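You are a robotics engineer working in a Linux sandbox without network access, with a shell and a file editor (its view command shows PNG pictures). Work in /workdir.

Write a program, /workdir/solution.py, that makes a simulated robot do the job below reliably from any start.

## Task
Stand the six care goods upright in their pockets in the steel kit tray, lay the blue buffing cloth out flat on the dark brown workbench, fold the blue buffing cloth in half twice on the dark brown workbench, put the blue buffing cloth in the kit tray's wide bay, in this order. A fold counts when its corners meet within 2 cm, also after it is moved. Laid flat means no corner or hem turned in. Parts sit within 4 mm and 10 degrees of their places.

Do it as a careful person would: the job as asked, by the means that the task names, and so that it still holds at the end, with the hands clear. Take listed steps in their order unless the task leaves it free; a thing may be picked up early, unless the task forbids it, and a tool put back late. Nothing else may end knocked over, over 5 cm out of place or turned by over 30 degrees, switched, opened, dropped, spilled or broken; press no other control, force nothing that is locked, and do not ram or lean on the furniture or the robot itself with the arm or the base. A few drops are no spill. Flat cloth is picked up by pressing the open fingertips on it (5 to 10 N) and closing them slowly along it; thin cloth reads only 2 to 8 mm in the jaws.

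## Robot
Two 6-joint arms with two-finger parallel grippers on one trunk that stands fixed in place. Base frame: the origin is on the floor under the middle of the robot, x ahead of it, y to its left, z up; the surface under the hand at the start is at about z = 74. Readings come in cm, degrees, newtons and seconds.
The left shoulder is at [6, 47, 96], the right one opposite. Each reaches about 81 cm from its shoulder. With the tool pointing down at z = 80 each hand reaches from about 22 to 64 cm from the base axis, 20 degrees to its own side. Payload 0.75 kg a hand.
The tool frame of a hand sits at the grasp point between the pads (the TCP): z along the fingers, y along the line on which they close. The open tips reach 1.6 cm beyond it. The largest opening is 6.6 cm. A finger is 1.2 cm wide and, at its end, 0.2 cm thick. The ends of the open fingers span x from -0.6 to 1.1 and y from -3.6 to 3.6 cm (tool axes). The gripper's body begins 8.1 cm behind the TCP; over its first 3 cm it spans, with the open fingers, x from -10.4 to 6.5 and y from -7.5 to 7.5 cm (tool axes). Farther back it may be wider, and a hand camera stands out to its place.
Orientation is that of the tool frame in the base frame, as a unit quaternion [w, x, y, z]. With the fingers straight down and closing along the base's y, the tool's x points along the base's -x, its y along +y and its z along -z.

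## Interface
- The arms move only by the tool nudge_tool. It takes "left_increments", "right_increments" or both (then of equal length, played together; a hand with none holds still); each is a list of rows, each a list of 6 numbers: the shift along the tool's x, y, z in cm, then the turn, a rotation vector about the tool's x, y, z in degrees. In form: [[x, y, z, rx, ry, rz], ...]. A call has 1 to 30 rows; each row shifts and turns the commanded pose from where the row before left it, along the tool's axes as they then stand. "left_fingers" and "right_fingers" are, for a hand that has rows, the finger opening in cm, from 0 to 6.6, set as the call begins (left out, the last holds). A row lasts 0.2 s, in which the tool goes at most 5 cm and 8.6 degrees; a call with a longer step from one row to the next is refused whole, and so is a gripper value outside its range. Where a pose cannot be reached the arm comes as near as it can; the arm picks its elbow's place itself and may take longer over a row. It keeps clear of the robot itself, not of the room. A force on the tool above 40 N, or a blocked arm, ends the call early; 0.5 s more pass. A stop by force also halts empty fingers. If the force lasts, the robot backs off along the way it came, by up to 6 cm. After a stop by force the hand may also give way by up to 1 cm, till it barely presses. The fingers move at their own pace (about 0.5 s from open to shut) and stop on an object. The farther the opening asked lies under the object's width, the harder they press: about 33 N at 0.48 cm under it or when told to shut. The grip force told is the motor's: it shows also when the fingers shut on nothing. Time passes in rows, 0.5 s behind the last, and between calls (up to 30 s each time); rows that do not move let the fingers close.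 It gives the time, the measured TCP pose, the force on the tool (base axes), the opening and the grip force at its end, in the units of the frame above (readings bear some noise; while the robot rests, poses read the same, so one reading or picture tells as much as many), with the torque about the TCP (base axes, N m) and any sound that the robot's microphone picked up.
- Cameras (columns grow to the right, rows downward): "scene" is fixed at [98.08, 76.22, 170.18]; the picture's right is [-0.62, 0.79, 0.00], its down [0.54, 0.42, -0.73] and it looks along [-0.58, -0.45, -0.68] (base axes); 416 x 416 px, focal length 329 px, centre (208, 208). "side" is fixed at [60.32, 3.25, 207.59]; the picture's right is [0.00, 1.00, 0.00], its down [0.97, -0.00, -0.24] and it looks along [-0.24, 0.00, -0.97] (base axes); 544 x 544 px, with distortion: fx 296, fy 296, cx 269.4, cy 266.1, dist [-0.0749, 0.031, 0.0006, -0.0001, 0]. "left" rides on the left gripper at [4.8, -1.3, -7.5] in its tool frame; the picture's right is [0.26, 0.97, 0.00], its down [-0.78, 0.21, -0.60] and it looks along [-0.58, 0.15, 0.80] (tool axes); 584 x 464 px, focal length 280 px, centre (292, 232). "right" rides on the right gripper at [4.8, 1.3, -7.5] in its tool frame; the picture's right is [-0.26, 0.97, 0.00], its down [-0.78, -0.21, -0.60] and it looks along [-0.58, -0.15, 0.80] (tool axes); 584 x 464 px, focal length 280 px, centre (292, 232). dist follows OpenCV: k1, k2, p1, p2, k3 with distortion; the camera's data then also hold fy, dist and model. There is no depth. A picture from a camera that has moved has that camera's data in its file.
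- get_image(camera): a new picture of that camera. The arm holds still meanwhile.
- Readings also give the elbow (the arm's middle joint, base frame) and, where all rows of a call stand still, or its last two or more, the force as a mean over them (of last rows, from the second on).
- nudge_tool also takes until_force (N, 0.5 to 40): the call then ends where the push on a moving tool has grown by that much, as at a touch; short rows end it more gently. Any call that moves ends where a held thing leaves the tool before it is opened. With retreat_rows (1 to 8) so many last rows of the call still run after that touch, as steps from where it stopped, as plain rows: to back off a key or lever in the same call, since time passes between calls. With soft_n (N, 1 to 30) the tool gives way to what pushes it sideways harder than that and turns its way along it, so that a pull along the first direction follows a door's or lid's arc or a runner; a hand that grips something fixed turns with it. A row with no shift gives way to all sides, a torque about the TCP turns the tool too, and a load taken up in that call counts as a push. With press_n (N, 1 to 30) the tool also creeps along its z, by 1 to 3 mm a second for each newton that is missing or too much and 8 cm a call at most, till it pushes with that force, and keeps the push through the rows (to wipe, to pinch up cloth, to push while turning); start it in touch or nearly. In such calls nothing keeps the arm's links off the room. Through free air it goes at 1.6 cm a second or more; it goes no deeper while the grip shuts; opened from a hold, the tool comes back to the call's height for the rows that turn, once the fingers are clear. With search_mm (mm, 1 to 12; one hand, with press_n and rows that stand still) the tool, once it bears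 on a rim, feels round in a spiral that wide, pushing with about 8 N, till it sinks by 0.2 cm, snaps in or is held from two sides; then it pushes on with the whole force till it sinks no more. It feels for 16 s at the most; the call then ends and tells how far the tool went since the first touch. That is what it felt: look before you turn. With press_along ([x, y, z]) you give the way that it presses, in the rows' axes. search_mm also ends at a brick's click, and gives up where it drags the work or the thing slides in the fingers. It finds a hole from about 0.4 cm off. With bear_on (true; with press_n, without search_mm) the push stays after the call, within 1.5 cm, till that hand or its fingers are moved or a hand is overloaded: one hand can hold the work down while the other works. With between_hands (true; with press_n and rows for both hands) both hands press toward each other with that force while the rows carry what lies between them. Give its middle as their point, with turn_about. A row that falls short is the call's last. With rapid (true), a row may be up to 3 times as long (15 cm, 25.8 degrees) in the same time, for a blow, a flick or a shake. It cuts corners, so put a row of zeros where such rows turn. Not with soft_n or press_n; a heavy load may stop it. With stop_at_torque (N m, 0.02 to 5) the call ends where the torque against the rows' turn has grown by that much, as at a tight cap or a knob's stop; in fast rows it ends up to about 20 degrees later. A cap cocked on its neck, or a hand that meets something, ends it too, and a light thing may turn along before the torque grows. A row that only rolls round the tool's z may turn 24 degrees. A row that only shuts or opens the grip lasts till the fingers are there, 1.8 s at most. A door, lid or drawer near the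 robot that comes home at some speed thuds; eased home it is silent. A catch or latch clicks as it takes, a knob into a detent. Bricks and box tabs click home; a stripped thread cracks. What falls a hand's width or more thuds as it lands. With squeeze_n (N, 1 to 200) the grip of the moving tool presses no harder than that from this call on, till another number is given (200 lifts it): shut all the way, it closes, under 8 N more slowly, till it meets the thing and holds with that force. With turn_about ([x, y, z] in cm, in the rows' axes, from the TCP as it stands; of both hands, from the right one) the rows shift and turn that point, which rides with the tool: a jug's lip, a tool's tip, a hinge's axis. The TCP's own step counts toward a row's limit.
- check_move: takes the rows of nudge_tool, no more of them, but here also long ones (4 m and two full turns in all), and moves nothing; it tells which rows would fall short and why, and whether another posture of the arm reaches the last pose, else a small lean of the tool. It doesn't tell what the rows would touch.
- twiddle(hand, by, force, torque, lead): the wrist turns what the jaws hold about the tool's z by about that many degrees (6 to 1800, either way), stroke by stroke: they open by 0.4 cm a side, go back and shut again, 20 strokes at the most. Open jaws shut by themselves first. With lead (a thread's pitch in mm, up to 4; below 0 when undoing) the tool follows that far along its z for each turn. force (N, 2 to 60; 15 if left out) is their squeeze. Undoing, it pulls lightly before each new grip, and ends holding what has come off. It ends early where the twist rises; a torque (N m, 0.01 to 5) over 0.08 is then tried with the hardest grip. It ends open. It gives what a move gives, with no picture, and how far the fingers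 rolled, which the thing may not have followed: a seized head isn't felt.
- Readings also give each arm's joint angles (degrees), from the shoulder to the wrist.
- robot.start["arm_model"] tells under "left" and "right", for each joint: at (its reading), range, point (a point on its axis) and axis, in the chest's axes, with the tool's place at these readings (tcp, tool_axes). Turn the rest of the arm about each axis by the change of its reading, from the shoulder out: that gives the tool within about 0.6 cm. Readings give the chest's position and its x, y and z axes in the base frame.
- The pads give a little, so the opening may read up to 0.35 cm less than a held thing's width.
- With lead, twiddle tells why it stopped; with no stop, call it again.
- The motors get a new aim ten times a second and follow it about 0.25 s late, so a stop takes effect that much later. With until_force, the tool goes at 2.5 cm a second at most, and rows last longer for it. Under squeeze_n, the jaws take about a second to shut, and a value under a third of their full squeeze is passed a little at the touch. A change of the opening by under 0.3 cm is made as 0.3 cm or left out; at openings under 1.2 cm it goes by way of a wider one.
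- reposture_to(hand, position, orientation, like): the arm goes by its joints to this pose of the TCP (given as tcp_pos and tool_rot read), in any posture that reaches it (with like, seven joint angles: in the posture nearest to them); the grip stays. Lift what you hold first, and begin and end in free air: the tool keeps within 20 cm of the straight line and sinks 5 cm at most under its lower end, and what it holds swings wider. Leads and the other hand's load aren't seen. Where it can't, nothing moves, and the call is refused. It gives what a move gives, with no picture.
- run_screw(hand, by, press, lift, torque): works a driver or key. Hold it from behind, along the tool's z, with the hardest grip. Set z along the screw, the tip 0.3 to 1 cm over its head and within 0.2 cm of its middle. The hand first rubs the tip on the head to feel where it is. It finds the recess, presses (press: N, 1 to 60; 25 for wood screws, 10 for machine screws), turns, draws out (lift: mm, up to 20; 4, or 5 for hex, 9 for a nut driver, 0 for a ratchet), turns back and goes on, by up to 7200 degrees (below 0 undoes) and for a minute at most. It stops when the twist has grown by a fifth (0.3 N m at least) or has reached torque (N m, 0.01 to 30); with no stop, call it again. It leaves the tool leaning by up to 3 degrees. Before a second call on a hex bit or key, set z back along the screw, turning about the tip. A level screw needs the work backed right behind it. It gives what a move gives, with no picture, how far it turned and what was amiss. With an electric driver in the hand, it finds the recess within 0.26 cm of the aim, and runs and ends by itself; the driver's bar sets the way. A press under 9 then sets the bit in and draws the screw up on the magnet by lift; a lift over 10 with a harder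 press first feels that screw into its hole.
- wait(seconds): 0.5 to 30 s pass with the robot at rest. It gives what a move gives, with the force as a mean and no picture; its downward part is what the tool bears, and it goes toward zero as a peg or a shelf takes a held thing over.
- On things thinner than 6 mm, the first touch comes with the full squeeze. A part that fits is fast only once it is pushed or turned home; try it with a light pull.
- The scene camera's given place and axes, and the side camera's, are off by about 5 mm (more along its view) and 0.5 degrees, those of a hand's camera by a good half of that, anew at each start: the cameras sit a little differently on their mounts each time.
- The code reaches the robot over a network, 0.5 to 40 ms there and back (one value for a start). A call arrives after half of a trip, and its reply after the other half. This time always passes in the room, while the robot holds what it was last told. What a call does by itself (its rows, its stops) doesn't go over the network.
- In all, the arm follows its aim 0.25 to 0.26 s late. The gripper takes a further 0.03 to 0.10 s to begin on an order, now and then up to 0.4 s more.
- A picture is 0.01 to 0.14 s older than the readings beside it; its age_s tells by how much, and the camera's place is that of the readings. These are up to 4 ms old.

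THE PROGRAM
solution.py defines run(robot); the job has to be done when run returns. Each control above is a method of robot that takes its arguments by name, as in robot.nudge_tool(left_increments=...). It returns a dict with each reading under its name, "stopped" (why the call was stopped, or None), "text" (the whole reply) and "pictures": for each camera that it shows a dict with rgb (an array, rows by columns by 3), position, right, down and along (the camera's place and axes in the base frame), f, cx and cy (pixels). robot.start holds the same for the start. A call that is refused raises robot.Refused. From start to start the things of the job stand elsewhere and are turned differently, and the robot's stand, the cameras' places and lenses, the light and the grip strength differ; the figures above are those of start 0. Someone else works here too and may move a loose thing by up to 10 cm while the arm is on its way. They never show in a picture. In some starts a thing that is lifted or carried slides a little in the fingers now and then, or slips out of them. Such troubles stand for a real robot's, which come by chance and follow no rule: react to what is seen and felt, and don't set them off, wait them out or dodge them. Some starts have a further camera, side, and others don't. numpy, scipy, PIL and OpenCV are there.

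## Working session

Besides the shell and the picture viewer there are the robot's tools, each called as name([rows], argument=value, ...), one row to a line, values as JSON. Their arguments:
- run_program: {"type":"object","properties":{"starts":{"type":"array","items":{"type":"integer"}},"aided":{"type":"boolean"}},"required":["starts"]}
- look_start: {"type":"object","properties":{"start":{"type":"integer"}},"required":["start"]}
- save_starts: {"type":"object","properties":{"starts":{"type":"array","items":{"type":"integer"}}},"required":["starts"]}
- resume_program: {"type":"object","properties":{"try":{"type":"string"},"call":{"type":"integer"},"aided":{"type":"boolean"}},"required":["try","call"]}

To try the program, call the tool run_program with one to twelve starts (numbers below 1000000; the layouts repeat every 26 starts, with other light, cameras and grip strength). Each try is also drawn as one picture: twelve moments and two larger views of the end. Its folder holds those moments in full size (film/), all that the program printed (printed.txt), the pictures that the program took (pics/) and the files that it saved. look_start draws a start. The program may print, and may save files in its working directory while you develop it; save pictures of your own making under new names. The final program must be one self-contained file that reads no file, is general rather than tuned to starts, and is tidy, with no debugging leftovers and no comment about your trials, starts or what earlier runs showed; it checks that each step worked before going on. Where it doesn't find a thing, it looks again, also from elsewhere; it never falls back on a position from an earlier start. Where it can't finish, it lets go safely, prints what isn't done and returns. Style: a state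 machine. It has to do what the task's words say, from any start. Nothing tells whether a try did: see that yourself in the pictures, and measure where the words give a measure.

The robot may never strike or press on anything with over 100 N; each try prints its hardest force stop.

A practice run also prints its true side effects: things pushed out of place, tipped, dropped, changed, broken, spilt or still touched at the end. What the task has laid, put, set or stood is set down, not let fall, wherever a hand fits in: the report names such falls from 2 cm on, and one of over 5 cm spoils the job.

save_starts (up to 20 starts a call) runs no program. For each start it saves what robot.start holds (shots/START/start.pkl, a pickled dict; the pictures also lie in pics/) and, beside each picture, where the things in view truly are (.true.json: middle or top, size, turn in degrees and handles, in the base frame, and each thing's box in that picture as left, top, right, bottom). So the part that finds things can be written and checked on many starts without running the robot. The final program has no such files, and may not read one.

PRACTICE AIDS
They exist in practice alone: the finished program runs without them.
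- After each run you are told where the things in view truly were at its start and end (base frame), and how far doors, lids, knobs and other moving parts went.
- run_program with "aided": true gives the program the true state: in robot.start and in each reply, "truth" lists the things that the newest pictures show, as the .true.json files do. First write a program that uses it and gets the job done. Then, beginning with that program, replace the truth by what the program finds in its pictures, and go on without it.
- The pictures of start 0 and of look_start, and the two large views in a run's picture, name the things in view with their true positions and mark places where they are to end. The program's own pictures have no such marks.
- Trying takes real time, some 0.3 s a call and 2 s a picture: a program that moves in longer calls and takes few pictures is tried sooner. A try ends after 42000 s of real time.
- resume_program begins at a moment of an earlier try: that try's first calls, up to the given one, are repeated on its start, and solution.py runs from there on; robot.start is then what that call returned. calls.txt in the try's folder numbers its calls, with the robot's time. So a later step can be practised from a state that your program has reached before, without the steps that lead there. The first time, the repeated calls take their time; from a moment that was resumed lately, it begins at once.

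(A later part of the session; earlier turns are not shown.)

```bash
cd /workdir && wc -l src/*.py && cat opts.txt variants.txt && cat mk.sh
```

```text
   183 src/a_base.py
   192 src/b_cam.py
   371 src/c_arm.py
   297 src/d_tray.py
    36 src/dev.py
    86 src/dev2.py
   142 src/dev3.py
   224 src/e_goods.py
   351 src/f_plan.py
   213 src/g_sheet.py
   444 src/h_hold.py
   333 src/i_lay.py
   384 src/j_job.py
   370 src/k_cloth.py
  3626 total
goods=0,gate=1,again=1,real=2500
cure='plough',creep=15#!/bin/bash
cat "$@" > solution.py; python3 -c "import ast;ast.parse(open('solution.py').read())"
```

```bash
cd /workdir && cat src/k_cloth.py
```

```text
class ClothJob(Machine):
    """Lays the cloth out flat, folds it twice and puts it in the tray's bay, looking at it after each step."""

    def __init__(self, job):
        super().__init__()
        self.job, self.body, self.world = job, job.body, job.world
        self.left, self.right = self.arms = job.body.arms
        self.hands = Hands(job.body, job.calibration)
        self.lookouts, self.sheet, self.done, self.holds, self.last_held = [], None, [], [None], None
        self.expected = CLOTH_POINTS[::8, ::8][self.world.to_cloth[::8, ::8] < 2]
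        self.open_side = self.open_end = np.zeros(3)
        self.missed = False

    # looking

    def find_lookouts(self):
        """Joints at which either hand looks down on the bench from high above, each with the view that it would have."""
        for arm in self.arms:
            for x, y, yaw, lean in itertools.product(range(26, 60, 8), range(-25, 66, 10), (0, -90), (0, 18)):
                q = arm.joints_for(Pose((x, y * arm.sign, 106), pointing_down(yaw * arm.sign, lean)), np.zeros(6))
                if q is not None:
                    self.lookouts.append((arm, q, self.hands.outlook(arm, q)))

    def survey(self, wanted):
        """Look from above until the wanted points and the cloth's whole outline are charted. Returns the views."""
        sheet, views = Sheet(self.world), []
        for _ in range(12):
            groups = [wanted] if sheet.outline is None else [wanted, sheet.outline[::8], sheet.unseen()[::4]]
            points = np.vstack(groups)
            lacking = lambda shown: over(1, shown / 0.013)
            before = lacking(on_chart(sheet.sharpness, points))
            gains = [over(before, lacking(sharpness(view, points))).sum() * (1 - norm(arm.tool.p - view.pose.p) / 200)
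                     for arm, _, view in self.lookouts]
            if max(gains) < (0.5 if len(sheet.unseen()) else 2 + 0.02 * len(wanted)):
                break
            arm, q, _ = self.lookouts[int(np.argmax(gains))]
            self.body.park(self.body.other(arm))
            self.body.rise(arm)
            self.body.travel(arm, q, fingers=OPEN)
            views.append(self.body.look(arm))
            sheet.add(views[-1])
        self.sheet = sheet
        return views

    def chart_bench(self):
        """Find the cloth, and where the bench has room for it."""
        if not self.lookouts:
            self.find_lookouts()
        self.job.locate_tray()
        wanted = box_points(np.arange(20, 74, 2.5), np.arange(-58, max(self.world.tray.p[1], 20) + 15 * self.attempts["search"], 2.5), (BENCH,))
        views = self.survey(wanted)
        if self.sheet.outline is None:
            if not self.attempt("search", 3):
                return None
            return self.chart_bench
        self.world.chart_rim(views)
        self.world.chart_room(views, self.sheet.mask > 0)
        return self.decide

    def inspect(self):
        self.survey(self.expected)
        return self.chart_bench if self.sheet.outline is None else self.decide

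    def close_up(self, view, height):
        """The cloth as a single view shows it."""
        sheet = Sheet(self.world, [view], height)
        if sheet.outline is None:
            raise Trouble("the cloth does not lie where it was seen")
        return sheet

    def lies_as(self, size, limits, corner=None):
        """Whether the cloth fills a rectangle of that size, within limits on how it strays."""
        strays = self.sheet.strays(size, corner or self.sheet.corner)
        P('  shape', self.sheet.rectangle()[1], np.round(strays, 2))
        return (strays < limits).all()

    def decide(self):
        """Go on from the last step whose result the bench shows."""
        self.expected = CLOTH_POINTS[::8, ::8][self.sheet.depth[::8, ::8] > -1]
        CLOTH('decide')
        SHOW(self)
        if self.done[-1:] == ["first fold"] and self.lies_as(vec(WIDTH / 2, LENGTH), (1.5, 1.5, 2.8)) and self.creased_evenly():
            return self.fold_again
        if self.done[-1:] == ["second fold"] and self.lies_as(vec(WIDTH / 2, LENGTH / 2), (1.8, 2.0, 2.5)):
            return self.stow
        self.done = []
        if self.lies_as(vec(WIDTH, LENGTH), (1.4, 5.2, 1.3), self.sheet.hems_meet):
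            return self.groom
        if self.open_end.any():
            return self.pull
        return self.turn_over if self.holds[-2:] == ["again"] * 2 and self.sheet.area > 0.88 * LENGTH * WIDTH else self.spread

    def creased_evenly(self):
        """Whether the strip's crease lies on the cloth's middle line at both ends, so that its layers are equally wide."""
        frame = self.sheet.rectangle()[0]
        far = np.sign(frame.R[:, 0] @ self.open_side)
        return all([self.sheet.creased_on_line(self.sheet.corner(-far, left)[0], far * frame.R[:, 0], -left * frame.R[:, 1]) for left in (-1, 1)])

    def expect(self, lay, depth, length):
        self.expected = lay.frame.apply(box_points(*[np.arange(-size / 2, size / 2, 2.0) for size in (depth, length)], (0,)))

    def make_room(self, state):
        """The hands cannot go on where the cloth lies: begin again with `state`, and shun that place."""
        P('TROUBLE cramped', self.sheet.rectangle()[0].p)
        self.world.cramped.append(self.sheet.rectangle()[0].p)
        self.done = []
        return state

    # laying it flat

    def take(self, carry, marks, radius, on_line=False):
        """Pinch the cloth with each hand in turn, after a close look at it round a mark. Returns the carry as it is held."""
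        pinches = {}
        order = sorted(zip(carry.pinches, marks), key=lambda pair: norm(pair[0].arm.tool.p - pair[0].point))
        self.body.park(self.body.other(order[0][0].arm))
        for pinch, mark in order:
            shift = self.hands.sight(self.sheet, pinch, mark, radius, on_line)
            pinches[pinch.arm] = self.hands.pinch(pinch.shifted(shift), (carry.middle if carry.behind is None else carry.behind) - pinch.point)
        return Carry([pinches[arm] for arm in carry.arms], carry.behind)

    def spread(self):
        """Take the cloth by a long hem if one shows, else by its far ends, and lay it out.

        The same hold would leave the same flaws, so it changes from round to round."""
        if not self.attempt("spread", 60):
            return None
        world, sheet = self.world, self.sheet
        share, last = sheet.area / (LENGTH * WIDTH), self.holds[-1]
        doubtful = 6.5 if share > 0.62 else {"ends": 6.5, "hem": 3}.get(last, 5) if share > 0.36 else 0
        doubtful *= self.holds[-5:] != ["hem"] * 5
        hems = [entry for entry in long_hems(sheet, None if last in ("corner", "ends") else self.last_held)
                if entry[0] < doubtful + 4 * (share > 0.85)][:3]
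        P('SPREAD area %.2f' % share, [(round(d, 1), a[:2].round(), b[:2].round()) for d, a, b in hems[:3]])
        drawn_out = last == "corner" or last != "ends" and norm(np.subtract(*far_ends(sheet))) > 42
        if not hems and not drawn_out:
            return self.pull
        plan = next(filter(None, (plan_spreading(world, self.arms, sheet, ends, True) for _, *ends in hems)), None)
        hold = "ends" if plan is None else "again" if share > 0.88 else "hem"
        if hems and plan is None:
            self.make_room(None)
        plan = plan or plan_spreading(world, self.arms, sheet, far_ends(sheet), False)
        return self.make_room(self.pull) if plan is None else self.lay_out(plan, hold)

    def turn_over(self):
        """Lay the cloth with its other face up. What curls downward tucks under at each landing; turned up, it opens."""
        if not self.attempt("spread", 60):
            return None
        plans = (plan_spreading(self.world, self.arms, self.sheet, ends, True, True) for doubt, *ends in long_hems(self.sheet, None)[:3] if doubt < 9)
        plan = next(filter(None, plans), None)
        return self.spread if plan is None else self.lay_out(plan, "over")

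    def lay_out(self, plan, hold):
        """Take the cloth in both hands, stretch it and lay it down trailing."""
        hands, lay = self.hands, plan.lay
        P(' plan', plan.ends[0][:2], plan.ends[1][:2], [(p.point[:2], round(p.yaw), p.lean) for p in plan.carry.pinches], 'lay', lay.frame.p[:2], round(heading(lay.frame.R[:, 0])), lay.way, 'hang', lay.hang, 'cost %.1f' % lay.cost, hold)
        carry = self.take(plan.carry, plan.ends, 6.0)
        self.open_side = np.zeros(3)
        self.expect(lay, lay.hang + 2, plan.most + 3)
        hands.carry(carry, lay.lifting(carry, plan.least))
        span = hands.stretch(carry, 1.2 if plan.most - plan.least < 10 else 2.2, plan.most)
        hands.carry(carry, [carry.station + vec(0, 0, 0, 0, span - carry.station[4])])
        self.body.wait(1.0)
        self.holds.append(hold)
        self.last_held = lay.frame.apply((lay.end, 0, 0))
        *lowering, landing = lay.lowering(carry, span)
        if hold == "over":
            hands.carry(carry, lowering + [landing + vec(0, 0, 0.8, 0, 0)], 2.0)
        else:
            hands.carry(carry, lowering, 2.0)
            hands.iron(lay.ironing(carry, span))
        hands.let_go(carry, 4.5)
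        return self.inspect

    def pull(self):
        """Take the cloth by a corner, to draw it out."""
        if not self.attempt("pull", 30):
            return None
        sheet = self.sheet
        middle = sheet.outline.mean(0)
        places = sorted(sheet.true_corners(), key=lambda place: (middle - place) @ (self.open_side + self.open_end))
        self.open_side = self.open_end = np.zeros(3)
        found = Drawing(self.world, self.arms).hold_for(sheet, places + far_ends(sheet) + [middle])
        if found is None:
            raise Trouble("neither hand reaches the cloth")
        place, carry = found
        P('PULL', place[:2], carry.arms[0].side, round(carry.pinches[0].yaw))
        return self.draw_out(self.take(carry, [place], 6.0))

    def draw_out(self, carry):
        """Lay the cloth that hangs from one hand out long on the open bench."""
        hands, lay = self.hands, Drawing(self.world, self.arms).lay_for(carry)
        if lay is None:
            raise Trouble("there is no room to draw the cloth out")
        self.expect(lay, 48, 24)
        hands.carry(carry, high_lifting(carry, lay))
        self.holds.append("corner")
        hands.carry(carry, lay.lowering(carry, 0)[:-1], 2.0)
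        hands.iron(lay.ironing(carry, 0))
        hands.let_go(carry, 4.5)
        return self.inspect

    def groom(self):
        """Look closely at each corner and sweep out those that are turned in. One that stays so is tucked under."""
        frame = self.sheet.rectangle()[0]
        for arm, far in itertools.product(sorted(self.arms, key=lambda arm: norm(arm.tool.p - frame.p)), (1, -1)):
            corner, ways = self.sheet.hems_meet(far, arm.sign)[0], -(frame.R[:, :2] * (far, arm.sign)).T
            view, shift = self.hands.glance(self.sheet, arm, corner, ways[0], -ways[1])
            corner, inward, before = corner + shift, unit(ways.sum(0)), np.inf
            while True:
                corner, missing = self.close_up(view, 0.15).turned_in(corner, ways)
                P('  corner', arm.side, far, 'missing %.2f' % missing); LOG[-1].update(tag='set', at=corner + 3 * inward, note='%.1f' % missing)
                if missing < V.get('ear', 0.9):
                    break
                if missing > before - 0.5:
                    return self.turn_over
                self.hands.sweep_out(self.world, arm, corner + (2 * missing + 1) * inward, -inward)
                view, before = self.hands.look_from(arm, view.q), missing
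        CLOTH('groomed')
        self.done, self.holds = ["flat"], [None]
        return self.fold_once

    # folding it and putting it away

    def fold_once(self):
        """Lift the cloth by the middles of its short hems, so that its halves hang together, and lay it down as a strip."""
        if not self.attempt("first fold", 8):
            return None
        plan = plan_first_fold(self.world, self.arms, self.sheet)
        if plan is None:
            return self.make_room(self.spread)
        middles, carry, lay = plan
        P('FOLD1', [(p.point[:2], round(p.yaw), p.lean) for p in carry.pinches], 'lay', lay.frame.p[:2], round(heading(lay.frame.R[:, 0])), lay.way, 'cost %.1f' % lay.cost)
        carry = self.take(carry, middles, 17.0, True)
        span = carry.station[4]
        self.expect(lay, WIDTH / 2 + 3, LENGTH + 3)
        self.hands.carry(carry, lay.lifting(carry, span))
        self.body.wait(1.0)
        self.hands.carry(carry, lay.lowering(carry, span), 2.0)
        self.hands.let_go(carry, 3.0)
        self.done.append("first fold")
        self.last_held = lay.frame.apply((lay.end, 0, 0))
        self.open_side = -lay.way * lay.frame.R[:, 0]
        return self.inspect

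    def fold_again(self):
        """Take the strip's right end by its faces and turn it over onto the left end."""
        if not self.attempt("second fold", 12):
            return None
        body, sheet, arm = self.body, self.sheet, self.right
        frame = sheet.rectangle()[0]
        far = np.sign(frame.R[:, 0] @ self.open_side)
        side, corners = far * frame.R[:, 0], [sheet.corner(far, left)[0] for left in (-1, 1)]
        grip = plan_second_fold(self.world, arm, corners, side)
        if grip is None:
            return self.make_room(self.spread)
        P('FOLD2', corners[0][:2], corners[1][:2], grip.facing, grip.askew, grip.stroke.lean)
        target = corners[1], -grip.inward, side
        view, shift = self.hands.glance(sheet, arm, *target)
        LOG[-1]['tag'] = 'before'
        layers = Sheet(self.world, [view], 0.35).layer_corners(*target)
        grip = self.hands.take_by_faces(sheet, grip, 0.12)
        self.done, self.open_end = [], grip.inward
        self.hands.lay_down(arm, *folding_over(grip, corners[1] + shift))
        self.expected = self.expected[(self.expected - frame.p) @ grip.inward > -2]
        layers += Sheet(self.world, [self.hands.look_from(arm, view.q)], 0.6).layer_corners(*target)
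        LOG[-1]['tag'] = 'after'
        P('FOLD2 gap %.1f' % spatial.distance.pdist(layers).max(), 'over %.1f' % ((layers[3] - layers[1]) @ grip.inward))
        CLOTH('free', grip)
        if spatial.distance.pdist(layers).max() < V.get('gap2', 9):
            self.done = ["flat", "first fold", "second fold"]
        return self.inspect

    def open_corner(self):
        """The folded cloth's open corner, the direction from its open end inward, and that toward its open side."""
        frame = self.sheet.rectangle()[0]
        far, left = np.sign(frame.R[:, 0] @ self.open_side), np.sign(frame.R[:, 1] @ self.open_end)
        return self.sheet.corner(far, left)[0], -left * frame.R[:, 1], far * frame.R[:, 0]

    def stow(self):
        """Take the folded cloth by its faces near its open corner and lay it in the bay."""
        if not self.attempt("stow", 24):
            return None
        body, hands, arm = self.body, self.hands, self.left
        self.job.locate_tray()
        found = plan_stowing_cloth(self.world, self.arms, *self.open_corner(), (5.9, 5.5, 5.1)[self.attempts["stow"] % 3])
        if found is None or self.attempts["stow"] % 4 == 0 and self.missed:
            self.missed = False
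            return self.drag
        grip, plan = found
        P('STOW', grip.corner[:2], grip.facing, grip.askew, grip.stroker.side, grip.stroke.lean, 'chi', np.cross(grip.side, grip.inward)[2])
        self.missed = True
        grip = hands.take_by_faces(self.sheet, grip, 0.335)
        self.missed, self.done = False, []
        body.move(arm, plan.carrying, 2.5, free=False)
        body.wait(1.0)
        P('  opening', arm.opening)
        CLOTH('hang')
        hands.lay_down(arm, plan.laying, plan.leaving)
        CLOTH('down')
        self.open_side, self.open_end = (about_z(plan.spin) @ way for way in (self.open_side, self.open_end))
        if plan.smoothing.joints is not None:
            with contextlib.suppress(Trouble):
                hands.smooth(plan.smoothing)
        return self.check_bay

    def drag(self):
        """Slide the folded cloth over the bench to where the hands have room to take it."""
        pinches = plan_dragging(self.world, self.arms, *self.open_corner())
        if pinches is None:
            return self.make_room(self.pull)
        first, last = pinches[0], pinches[-1]
        P('DRAG', first.arm.side, first.point[:2], last.point[:2], round(last.yaw - first.yaw))
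        self.body.park(self.body.other(first.arm))
        self.hands.set_down_on(first, OPEN)
        self.body.follow({first.arm: [pinch.pressing(4) for pinch in pinches]}, free=False)
        self.body.move(first.arm, [last.tool.shifted(2 * UP), last.tool.shifted(8 * UP)], 1.5, free=False)
        spin = about_z(last.yaw - first.yaw)
        self.open_side, self.open_end = spin @ self.open_side, spin @ self.open_end
        self.expected = last.point + (self.expected - first.point) @ spin.T
        return self.inspect

    def check_bay(self):
        """The job is done if the cloth lies within the bay with its corners together."""
        self.job.locate_tray()
        tray = self.world.tray
        points = tray.apply(box_points(BAY + np.linspace(-10, 10, 7), np.linspace(-12, 12, 7), (FLOOR,)))
        self.expected = points
        self.sheet = Sheet(self.world, [self.hands.look_from(self.left, self.hands.overlook(self.left, points, 87))], 1.2)
        LOG[-1]['tag'] = 'bay'
        CLOTH('FINAL')
        if self.sheet.outline is None:
            return self.inspect
        beyond = np.abs(tray.local(self.sheet.outline)[:, :2] - (BAY, 0)) - (BAY - STRIP_EDGE, TRAY_HALF[1])
        layers = self.sheet.layer_corners(*self.open_corner())
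        P('BAY beyond', beyond.max(0), 'gap %.1f' % norm(np.subtract(*layers)))
        EXTRA(self, self.open_corner()[0] + UP)
        if beyond.max() < 0.8 and self.lies_as(vec(WIDTH / 2, LENGTH / 2), (2.0, 2.0, 2.5)) and norm(np.subtract(*layers)) < 1.8 and not OPT.get('again'):
            self.done = ["flat", "first fold", "second fold", "bay"]
            return None
        return self.inspect

    def recover(self, state, trouble):
        P('TROUBLE', state.__name__, trouble)
        return self.back_off if self.attempt("trouble", 20) else None

    def back_off(self):
        """Lay down what the hands still hold, and look again."""
        body, hands = self.body, self.hands
        holders = [arm for arm in self.arms if hands.holding(arm)]
        pinch = hands.pinches.pop(holders[0], None) if len(holders) == 1 else None
        if pinch and pinch.arm.tool.p[2] > BENCH + 12:
            free = body.other(pinch.arm)
            with contextlib.suppress(Slip):
                body.set_fingers([free], OPEN)
            body.park(free)
            carry = Carry([pinch], pinch.point - vec(0, 20 * pinch.arm.sign, 0))
            carry.station[2] = BENCH + 38
            return self.draw_out(carry)
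        hands.put_back()
        return self.inspect


def run(robot):
    job = Job(robot)
    job.run(job.wake)
    cloth = ClothJob(job)
    cloth.run(cloth.chart_bench)
    job.finish()
```

```bash
cd /workdir && cat src/g_sheet.py
```

```text
# ---------------------------------------------------------------- seeing the cloth

LENGTH, WIDTH, CELL = 38.8, 29.3, 4.85
QUARTER = vec(15.5, 20.5)
CLOTH_POINTS = BENCH_CHART.points(BENCH + 0.2)


def over(values, limit):
    return np.maximum(values - limit, 0)


def angle_between(a, b):
    return np.degrees(np.arccos(np.clip(a @ b, -1, 1)))


def flat(point):
    return vec(point[0], point[1], 0.0)


def on_bench(point):
    return vec(point[0], point[1], BENCH)


def disk(radius):
    size = 2 * int(round(radius / BENCH_CHART.cell)) + 1
    return cv2.getStructuringElement(cv2.MORPH_ELLIPSE, (size, size))


def sharpness(view, points, steepest=0.68):
    """How well a view shows points on the bench: 0 where it does not, or only at a slant."""
    distance = np.linalg.norm(points - view.pose.p, axis=-1)
    steep = (view.pose.p[2] - points[..., 2]) / distance
    return np.where(view.shows(view.project(points)) & (steep > steepest), steep ** 3 / distance, 0)


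def cloth_chart(view, points):
    """How much each cell of the bench's chart looks like the cloth, blue or white amid blue, in a view."""
    tint = view.tint - view.bench_tint.astype(np.float32)
    blueness = tint[..., 1] - tint[..., 0]
    blue_or_white = np.clip(np.minimum((blueness + 0.3 * tint[..., 2] - 0.42) / 0.3, (blueness - 0.12) / 0.1) + 0.5, 0, 1)
    pixels = view.project(points)
    blue = cv2.morphologyEx((sample(view.likeness("blue"), pixels) > 0.5).astype(np.uint8), cv2.MORPH_OPEN, disk(0.2))
    return sample(blue_or_white, pixels) * cv2.dilate(blue, disk(1.4))


def paleness(view, points):
    """How far from blue a view shows the points."""
    return sample(view.tint[..., 0] - view.tint[..., 1], view.project(points))


def weave_chart(pale):
    """For each cell, a complex number whose angle is four times the heading of the cloth's white lines there."""
    pale = cv2.GaussianBlur(pale, (0, 0), 1.2)
    slope = np.gradient(pale, axis=1) + 1j * np.gradient(pale, axis=0)
    return ndimage.uniform_filter(slope ** 4 / (np.abs(slope) ** 2 + 1e-9), 7)


def white_line(view, point, along):
    """The shift from a point to the white line that runs by it in the given direction; none if no line shows."""
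    across, steps = np.cross(UP, along), np.arange(-2.3, 2.31, 0.1)
    points = point + 0.2 * UP + steps[:, None, None] * across + np.arange(-1, 2.5, 0.2)[:, None] * along
    redness = np.median(paleness(view, points), axis=1)
    peak = over(redness - np.median(redness), 0.5 * (redness.max() - np.median(redness))) * (np.abs(steps - steps[redness.argmax()]) < 0.7)
    P('  line %.2f at %.2f' % (redness.max() - np.median(redness), peak @ steps / (peak.sum() + 1e-9)))
    return across * (peak @ steps / peak.sum() if peak.max() > 0.08 else 0.0)


Tip = collections.namedtuple("Tip", "place legs flaw")


class Sheet:
    """The cloth as views show it at some height above the bench, each place taken from the view that shows it best."""

    def __init__(self, world, views=(), height=0.2):
        self.bench, self.height = world.surface(), height
        self.likeness, self.pale, self.sharpness = np.zeros((3, *BENCH_CHART.shape), np.float32)
        self.mask, self.weave = np.zeros(BENCH_CHART.shape, np.uint8), np.zeros(BENCH_CHART.shape, complex)
        self.area, self.outline, self.depth = 0.0, None, None
        for view in views:
            self.add(view)

    def add(self, view):
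        points = BENCH_CHART.points(BENCH + self.height)
        pale, shown = paleness(view, points), sharpness(view, points)
        better = shown > self.sharpness
        for chart, seen in ((self.likeness, cloth_chart(view, points)), (self.pale, pale), (self.weave, weave_chart(pale)), (self.sharpness, shown)):
            chart[better] = seen[better]
        mask = cv2.morphologyEx((cv2.GaussianBlur(self.likeness, (0, 0), 0.7) > 0.5).astype(np.uint8), cv2.MORPH_OPEN, disk(0.4))
        pieces, count = ndimage.label(mask)
        sizes = ndimage.sum(self.bench, pieces, range(1, count + 1)) * BENCH_CHART.cell ** 2
        if count and sizes.max() > 8:
            self.mask = ndimage.binary_fill_holes(pieces == 1 + sizes.argmax()).astype(np.uint8)
            contour = cv2.findContours(self.mask, cv2.RETR_EXTERNAL, cv2.CHAIN_APPROX_NONE)[0][0][:, 0]
            self.outline = np.column_stack([BENCH_CHART.places(contour), np.full(len(contour), BENCH)])
            self.area = self.mask.sum() * BENCH_CHART.cell ** 2
            self.depth = distance_chart(self.mask == 0) - distance_chart(self.mask == 1)

    def unseen(self):
        """Points to which the cloth may go on beyond what the views show."""
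        return CLOTH_POINTS[(cv2.dilate(self.mask, disk(1.0)) > 0) & (self.sharpness == 0)]

    def rectangle(self):
        """The least rectangle round the cloth: a frame with y along its long side, toward the left, and its size."""
        (x, y), size, angle = cv2.minAreaRect(self.outline[:, :2].astype(np.float32))
        return Pose(vec(x, y, BENCH), about_z(wrap(angle + 90 * (size[0] > size[1]), 180))), np.sort(size)

    def corner(self, far, left):
        """Where the cloth's edges meet at a corner of its rectangle, given by signs, and how far it stays from there."""
        frame, size = self.rectangle()
        points = frame.local(self.outline)[:, :2] * (far, left)
        gaps = np.linalg.norm(points - size / 2, axis=1)
        corner = np.percentile(points[gaps < gaps.min() + 4.5], 85, axis=0)
        return frame.apply(np.append(corner * (far, left), 0)), np.linalg.norm(points - corner, axis=1).min()

    def hems_meet(self, far, left):
        """The same by the hems well away from that corner, which may be turned in."""
        frame, size = self.rectangle()
        points = size / 2 - frame.local(self.outline)[:, :2] * (far, left)
        corner = [np.median(points[np.argsort(np.abs(points[:, 1 - i] - 10) + points[:, i] / 4)[:30], i]) for i in (0, 1)]
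        return frame.apply(np.append((size / 2 - corner) * (far, left), 0)), np.linalg.norm(points - corner, axis=1).min()

    def strays(self, size, corner):
        """How far at the most the outline strays from a rectangle of that size: by its corners' places, their cuts, and its dents."""
        signs = np.array([(1, 1), (1, -1), (-1, -1), (-1, 1)])
        corners, cuts = map(np.array, zip(*[corner(*sign) for sign in signs]))
        seen, ideal = (points @ (1, 1j) for points in (corners[:, :2], signs * (size + 0.6) / 2))
        fitted = seen.mean() + ideal * np.exp(1j * np.angle(np.vdot(ideal, seen - seen.mean())))
        edges = np.linspace(corners, np.roll(corners, 1, axis=0), 60).reshape(-1, 3)
        uncut = (spatial.distance.cdist(edges, corners) > 2 * cuts).all(1)
        return vec(np.abs(seen - fitted).max(), cuts.max(), (-on_chart(self.depth, edges) * uncut).max())

    def turned_in(self, corner, ways):
        """Where the white lines put the flat cloth's corner, whose hems run these ways, and how much of its diagonal is missing."""
        steps, band = np.arange(0.5, 1.5, 0.02) * CELL, np.arange(1.2, 1.81, 0.05) * CELL
        for way, across in (ways, ways[::-1], ways):
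            pale = np.median(sample(self.pale, BENCH_CHART.cells(corner + steps[:, None, None] * way + band[:, None] * across)), axis=1)
            corner = corner + way * np.angle(over(pale, np.median(pale)) ** 2 @ np.exp(2j * np.pi * steps / CELL)) / (2 * np.pi) * CELL
        return corner, ((self.outline - corner) @ unit(ways.sum(0))).min()

    def across_weave(self, place, way):
        """How far a direction is from following the white lines round a place, from 0 to 1."""
        points = place + box_points(*[np.arange(-6, 6.1, 0.4)] * 2, (0,))
        weave = on_chart(self.weave, points) * (on_chart(self.depth, points) > 0.8)
        return (abs(weave.sum()) - (weave.sum() * np.exp(-4j * np.radians(heading(way)))).real) / (2 * np.abs(weave).sum() + 1e-3)

    def cut(self, start, way, across):
        """Along a band from `start`, 1.2 to 3.8 cm to one side: the steps from where it meets the cloth on, and its paleness at each."""
        steps = np.arange(-4, 14, 0.1)
        cells = BENCH_CHART.cells(start + steps[:, None, None] * way + np.arange(1.2, 3.9, 0.2)[:, None] * across)
        cloth, pale = (np.median(sample(chart, cells), axis=1) for chart in (self.likeness, self.pale))
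        edge = np.cumsum(0.5 - cloth[steps < 6]).argmax() + 1
        return steps[edge:], pale[edge:]

    def creased_on_line(self, corner, way, across):
        """Whether a crease lies on a white line near a corner, so that no line shows just inside it."""
        pale = self.cut(corner, way, across)[1][:32]
        P('  crease', ''.join('%d' % np.clip((x - pale.min()) * 12, 0, 9) for x in pale))
        return (pale - np.minimum.accumulate(pale)).max() < 0.15

    def layer_corners(self, corner, inward, side):
        """Near a folded cloth's open corner: where its outline has that corner, and where, by the white lines, its top layer has."""
        ways, edges, lines = np.array([inward, -side]), np.zeros(2), np.zeros(2)
        for i in (0, 1, 0):
            steps, pale = self.cut(corner + edges[1 - i] * ways[1 - i], ways[i], ways[1 - i])
            edges[i], window = steps[0] + 0.2, np.abs(steps - steps[0] - CELL) < CELL / 2
            wave = over(pale[window], np.median(pale[window])) @ np.exp(2j * np.pi * (steps[window] - edges[i]) / CELL)
            lines[i] = edges[i] + wrap(np.angle(wave) / (2 * np.pi) * CELL - 1.4, CELL) + 1.4
        P('  layers', edges, lines)
        return [corner + edges @ ways, corner + lines @ ways]

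    def tips(self):
        """The outline's convex corners, each with the directions of its two legs and how unlike a true corner it is."""
        ring = np.vstack([self.outline, self.outline[:1]])
        run = np.append(0, np.cumsum(np.linalg.norm(np.diff(ring, axis=0), axis=1)))
        steps = np.arange(0, run[-1], 0.2)
        at = lambda shift: np.column_stack([np.interp(steps + shift, run, ring[:, i], period=run[-1]) for i in range(3)])
        bulge = on_chart(self.depth, (at(-2.5) + at(2.5)) / 2) > 0
        bulge = bulge * np.linalg.norm((at(-2.5) + at(2.5)) / 2 - at(0), axis=1)
        found = np.flatnonzero((bulge == ndimage.maximum_filter1d(bulge, 21, mode="wrap")) & (bulge > 0.6))
        legs = [[unit(at(5 * side)[i] - at(side)[i]) for side in (-1, 1)] for i in found]
        return [Tip(at(0)[i], pair, min(abs(angle_between(*pair) - 90) / 30, 1) + min(over(1.35, bulge[i]) / 0.5, 1))
                for i, pair in zip(found, legs)]

    def alignment(self, start, end, parts=4):
        """How well the white lines on the cloth's side of a line follow it, from -1 to 1: they do along a hem that lies on top."""
        inward = unit(np.cross(end - start, UP))
        inward *= np.sign(inward @ (self.outline.mean(0) - start))
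        points = np.linspace(start, end, 160)[:, None] + np.arange(0, 6, 0.25)[:, None] * inward
        weave = (on_chart(self.weave, points) * (on_chart(self.depth, points) > 1.2)).reshape(parts, -1)
        return np.mean((weave.sum(1) * np.exp(-4j * np.radians(heading(end - start)))).real / (np.abs(weave).sum(1) + 1e-3))

    def true_corners(self):
        """The places of the outline's tips, those first that are square and lie along the white lines."""
        doubt = lambda tip: tip.flaw - sum(self.alignment(tip.place, tip.place + 9 * leg, 1) for leg in tip.legs)
        return [tip.place for tip in sorted(self.tips(), key=doubt)]

    def offset(self, view, point, radius):
        """How far from where it was charted a closer view shows the cloth round a point, or None if it differs."""
        likeness, shown = cloth_chart(view, CLOTH_POINTS), sharpness(view, CLOTH_POINTS, 0.4)
        column, row = np.round(BENCH_CHART.cells(point)).astype(int)
        half, reach = int(radius / BENCH_CHART.cell), 20
        around = lambda chart, size: cv2.getRectSubPix(np.float32(chart), (2 * size + 1,) * 2, (float(column), float(row)))
        weight = around(shown > 0, half) * disk(half * BENCH_CHART.cell)
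        misfit = cv2.matchTemplate(around(self.likeness, half + reach), around(likeness, half), cv2.TM_SQDIFF, mask=weight)
        shifts = np.stack(np.meshgrid(*[np.arange(-reach, reach + 1)] * 2), -1) * BENCH_CHART.cell
        misfit = misfit * BENCH_CHART.cell ** 2 + 0.3 * np.linalg.norm(shifts, axis=2)
        share = np.exp((misfit.min() - misfit) / 0.3)
        shift = (shifts * share[..., None]).sum((0, 1)) / share.sum()
        cloth = (around(likeness, half) * weight).sum() * BENCH_CHART.cell ** 2
        P('  offset', -shift, 'misfit %.1f cloth %.0f' % (misfit.min(), cloth))
        return flat(-shift) if misfit.min() < 2 + radius and norm(shift) < 3.6 and cloth > 6 else None
```

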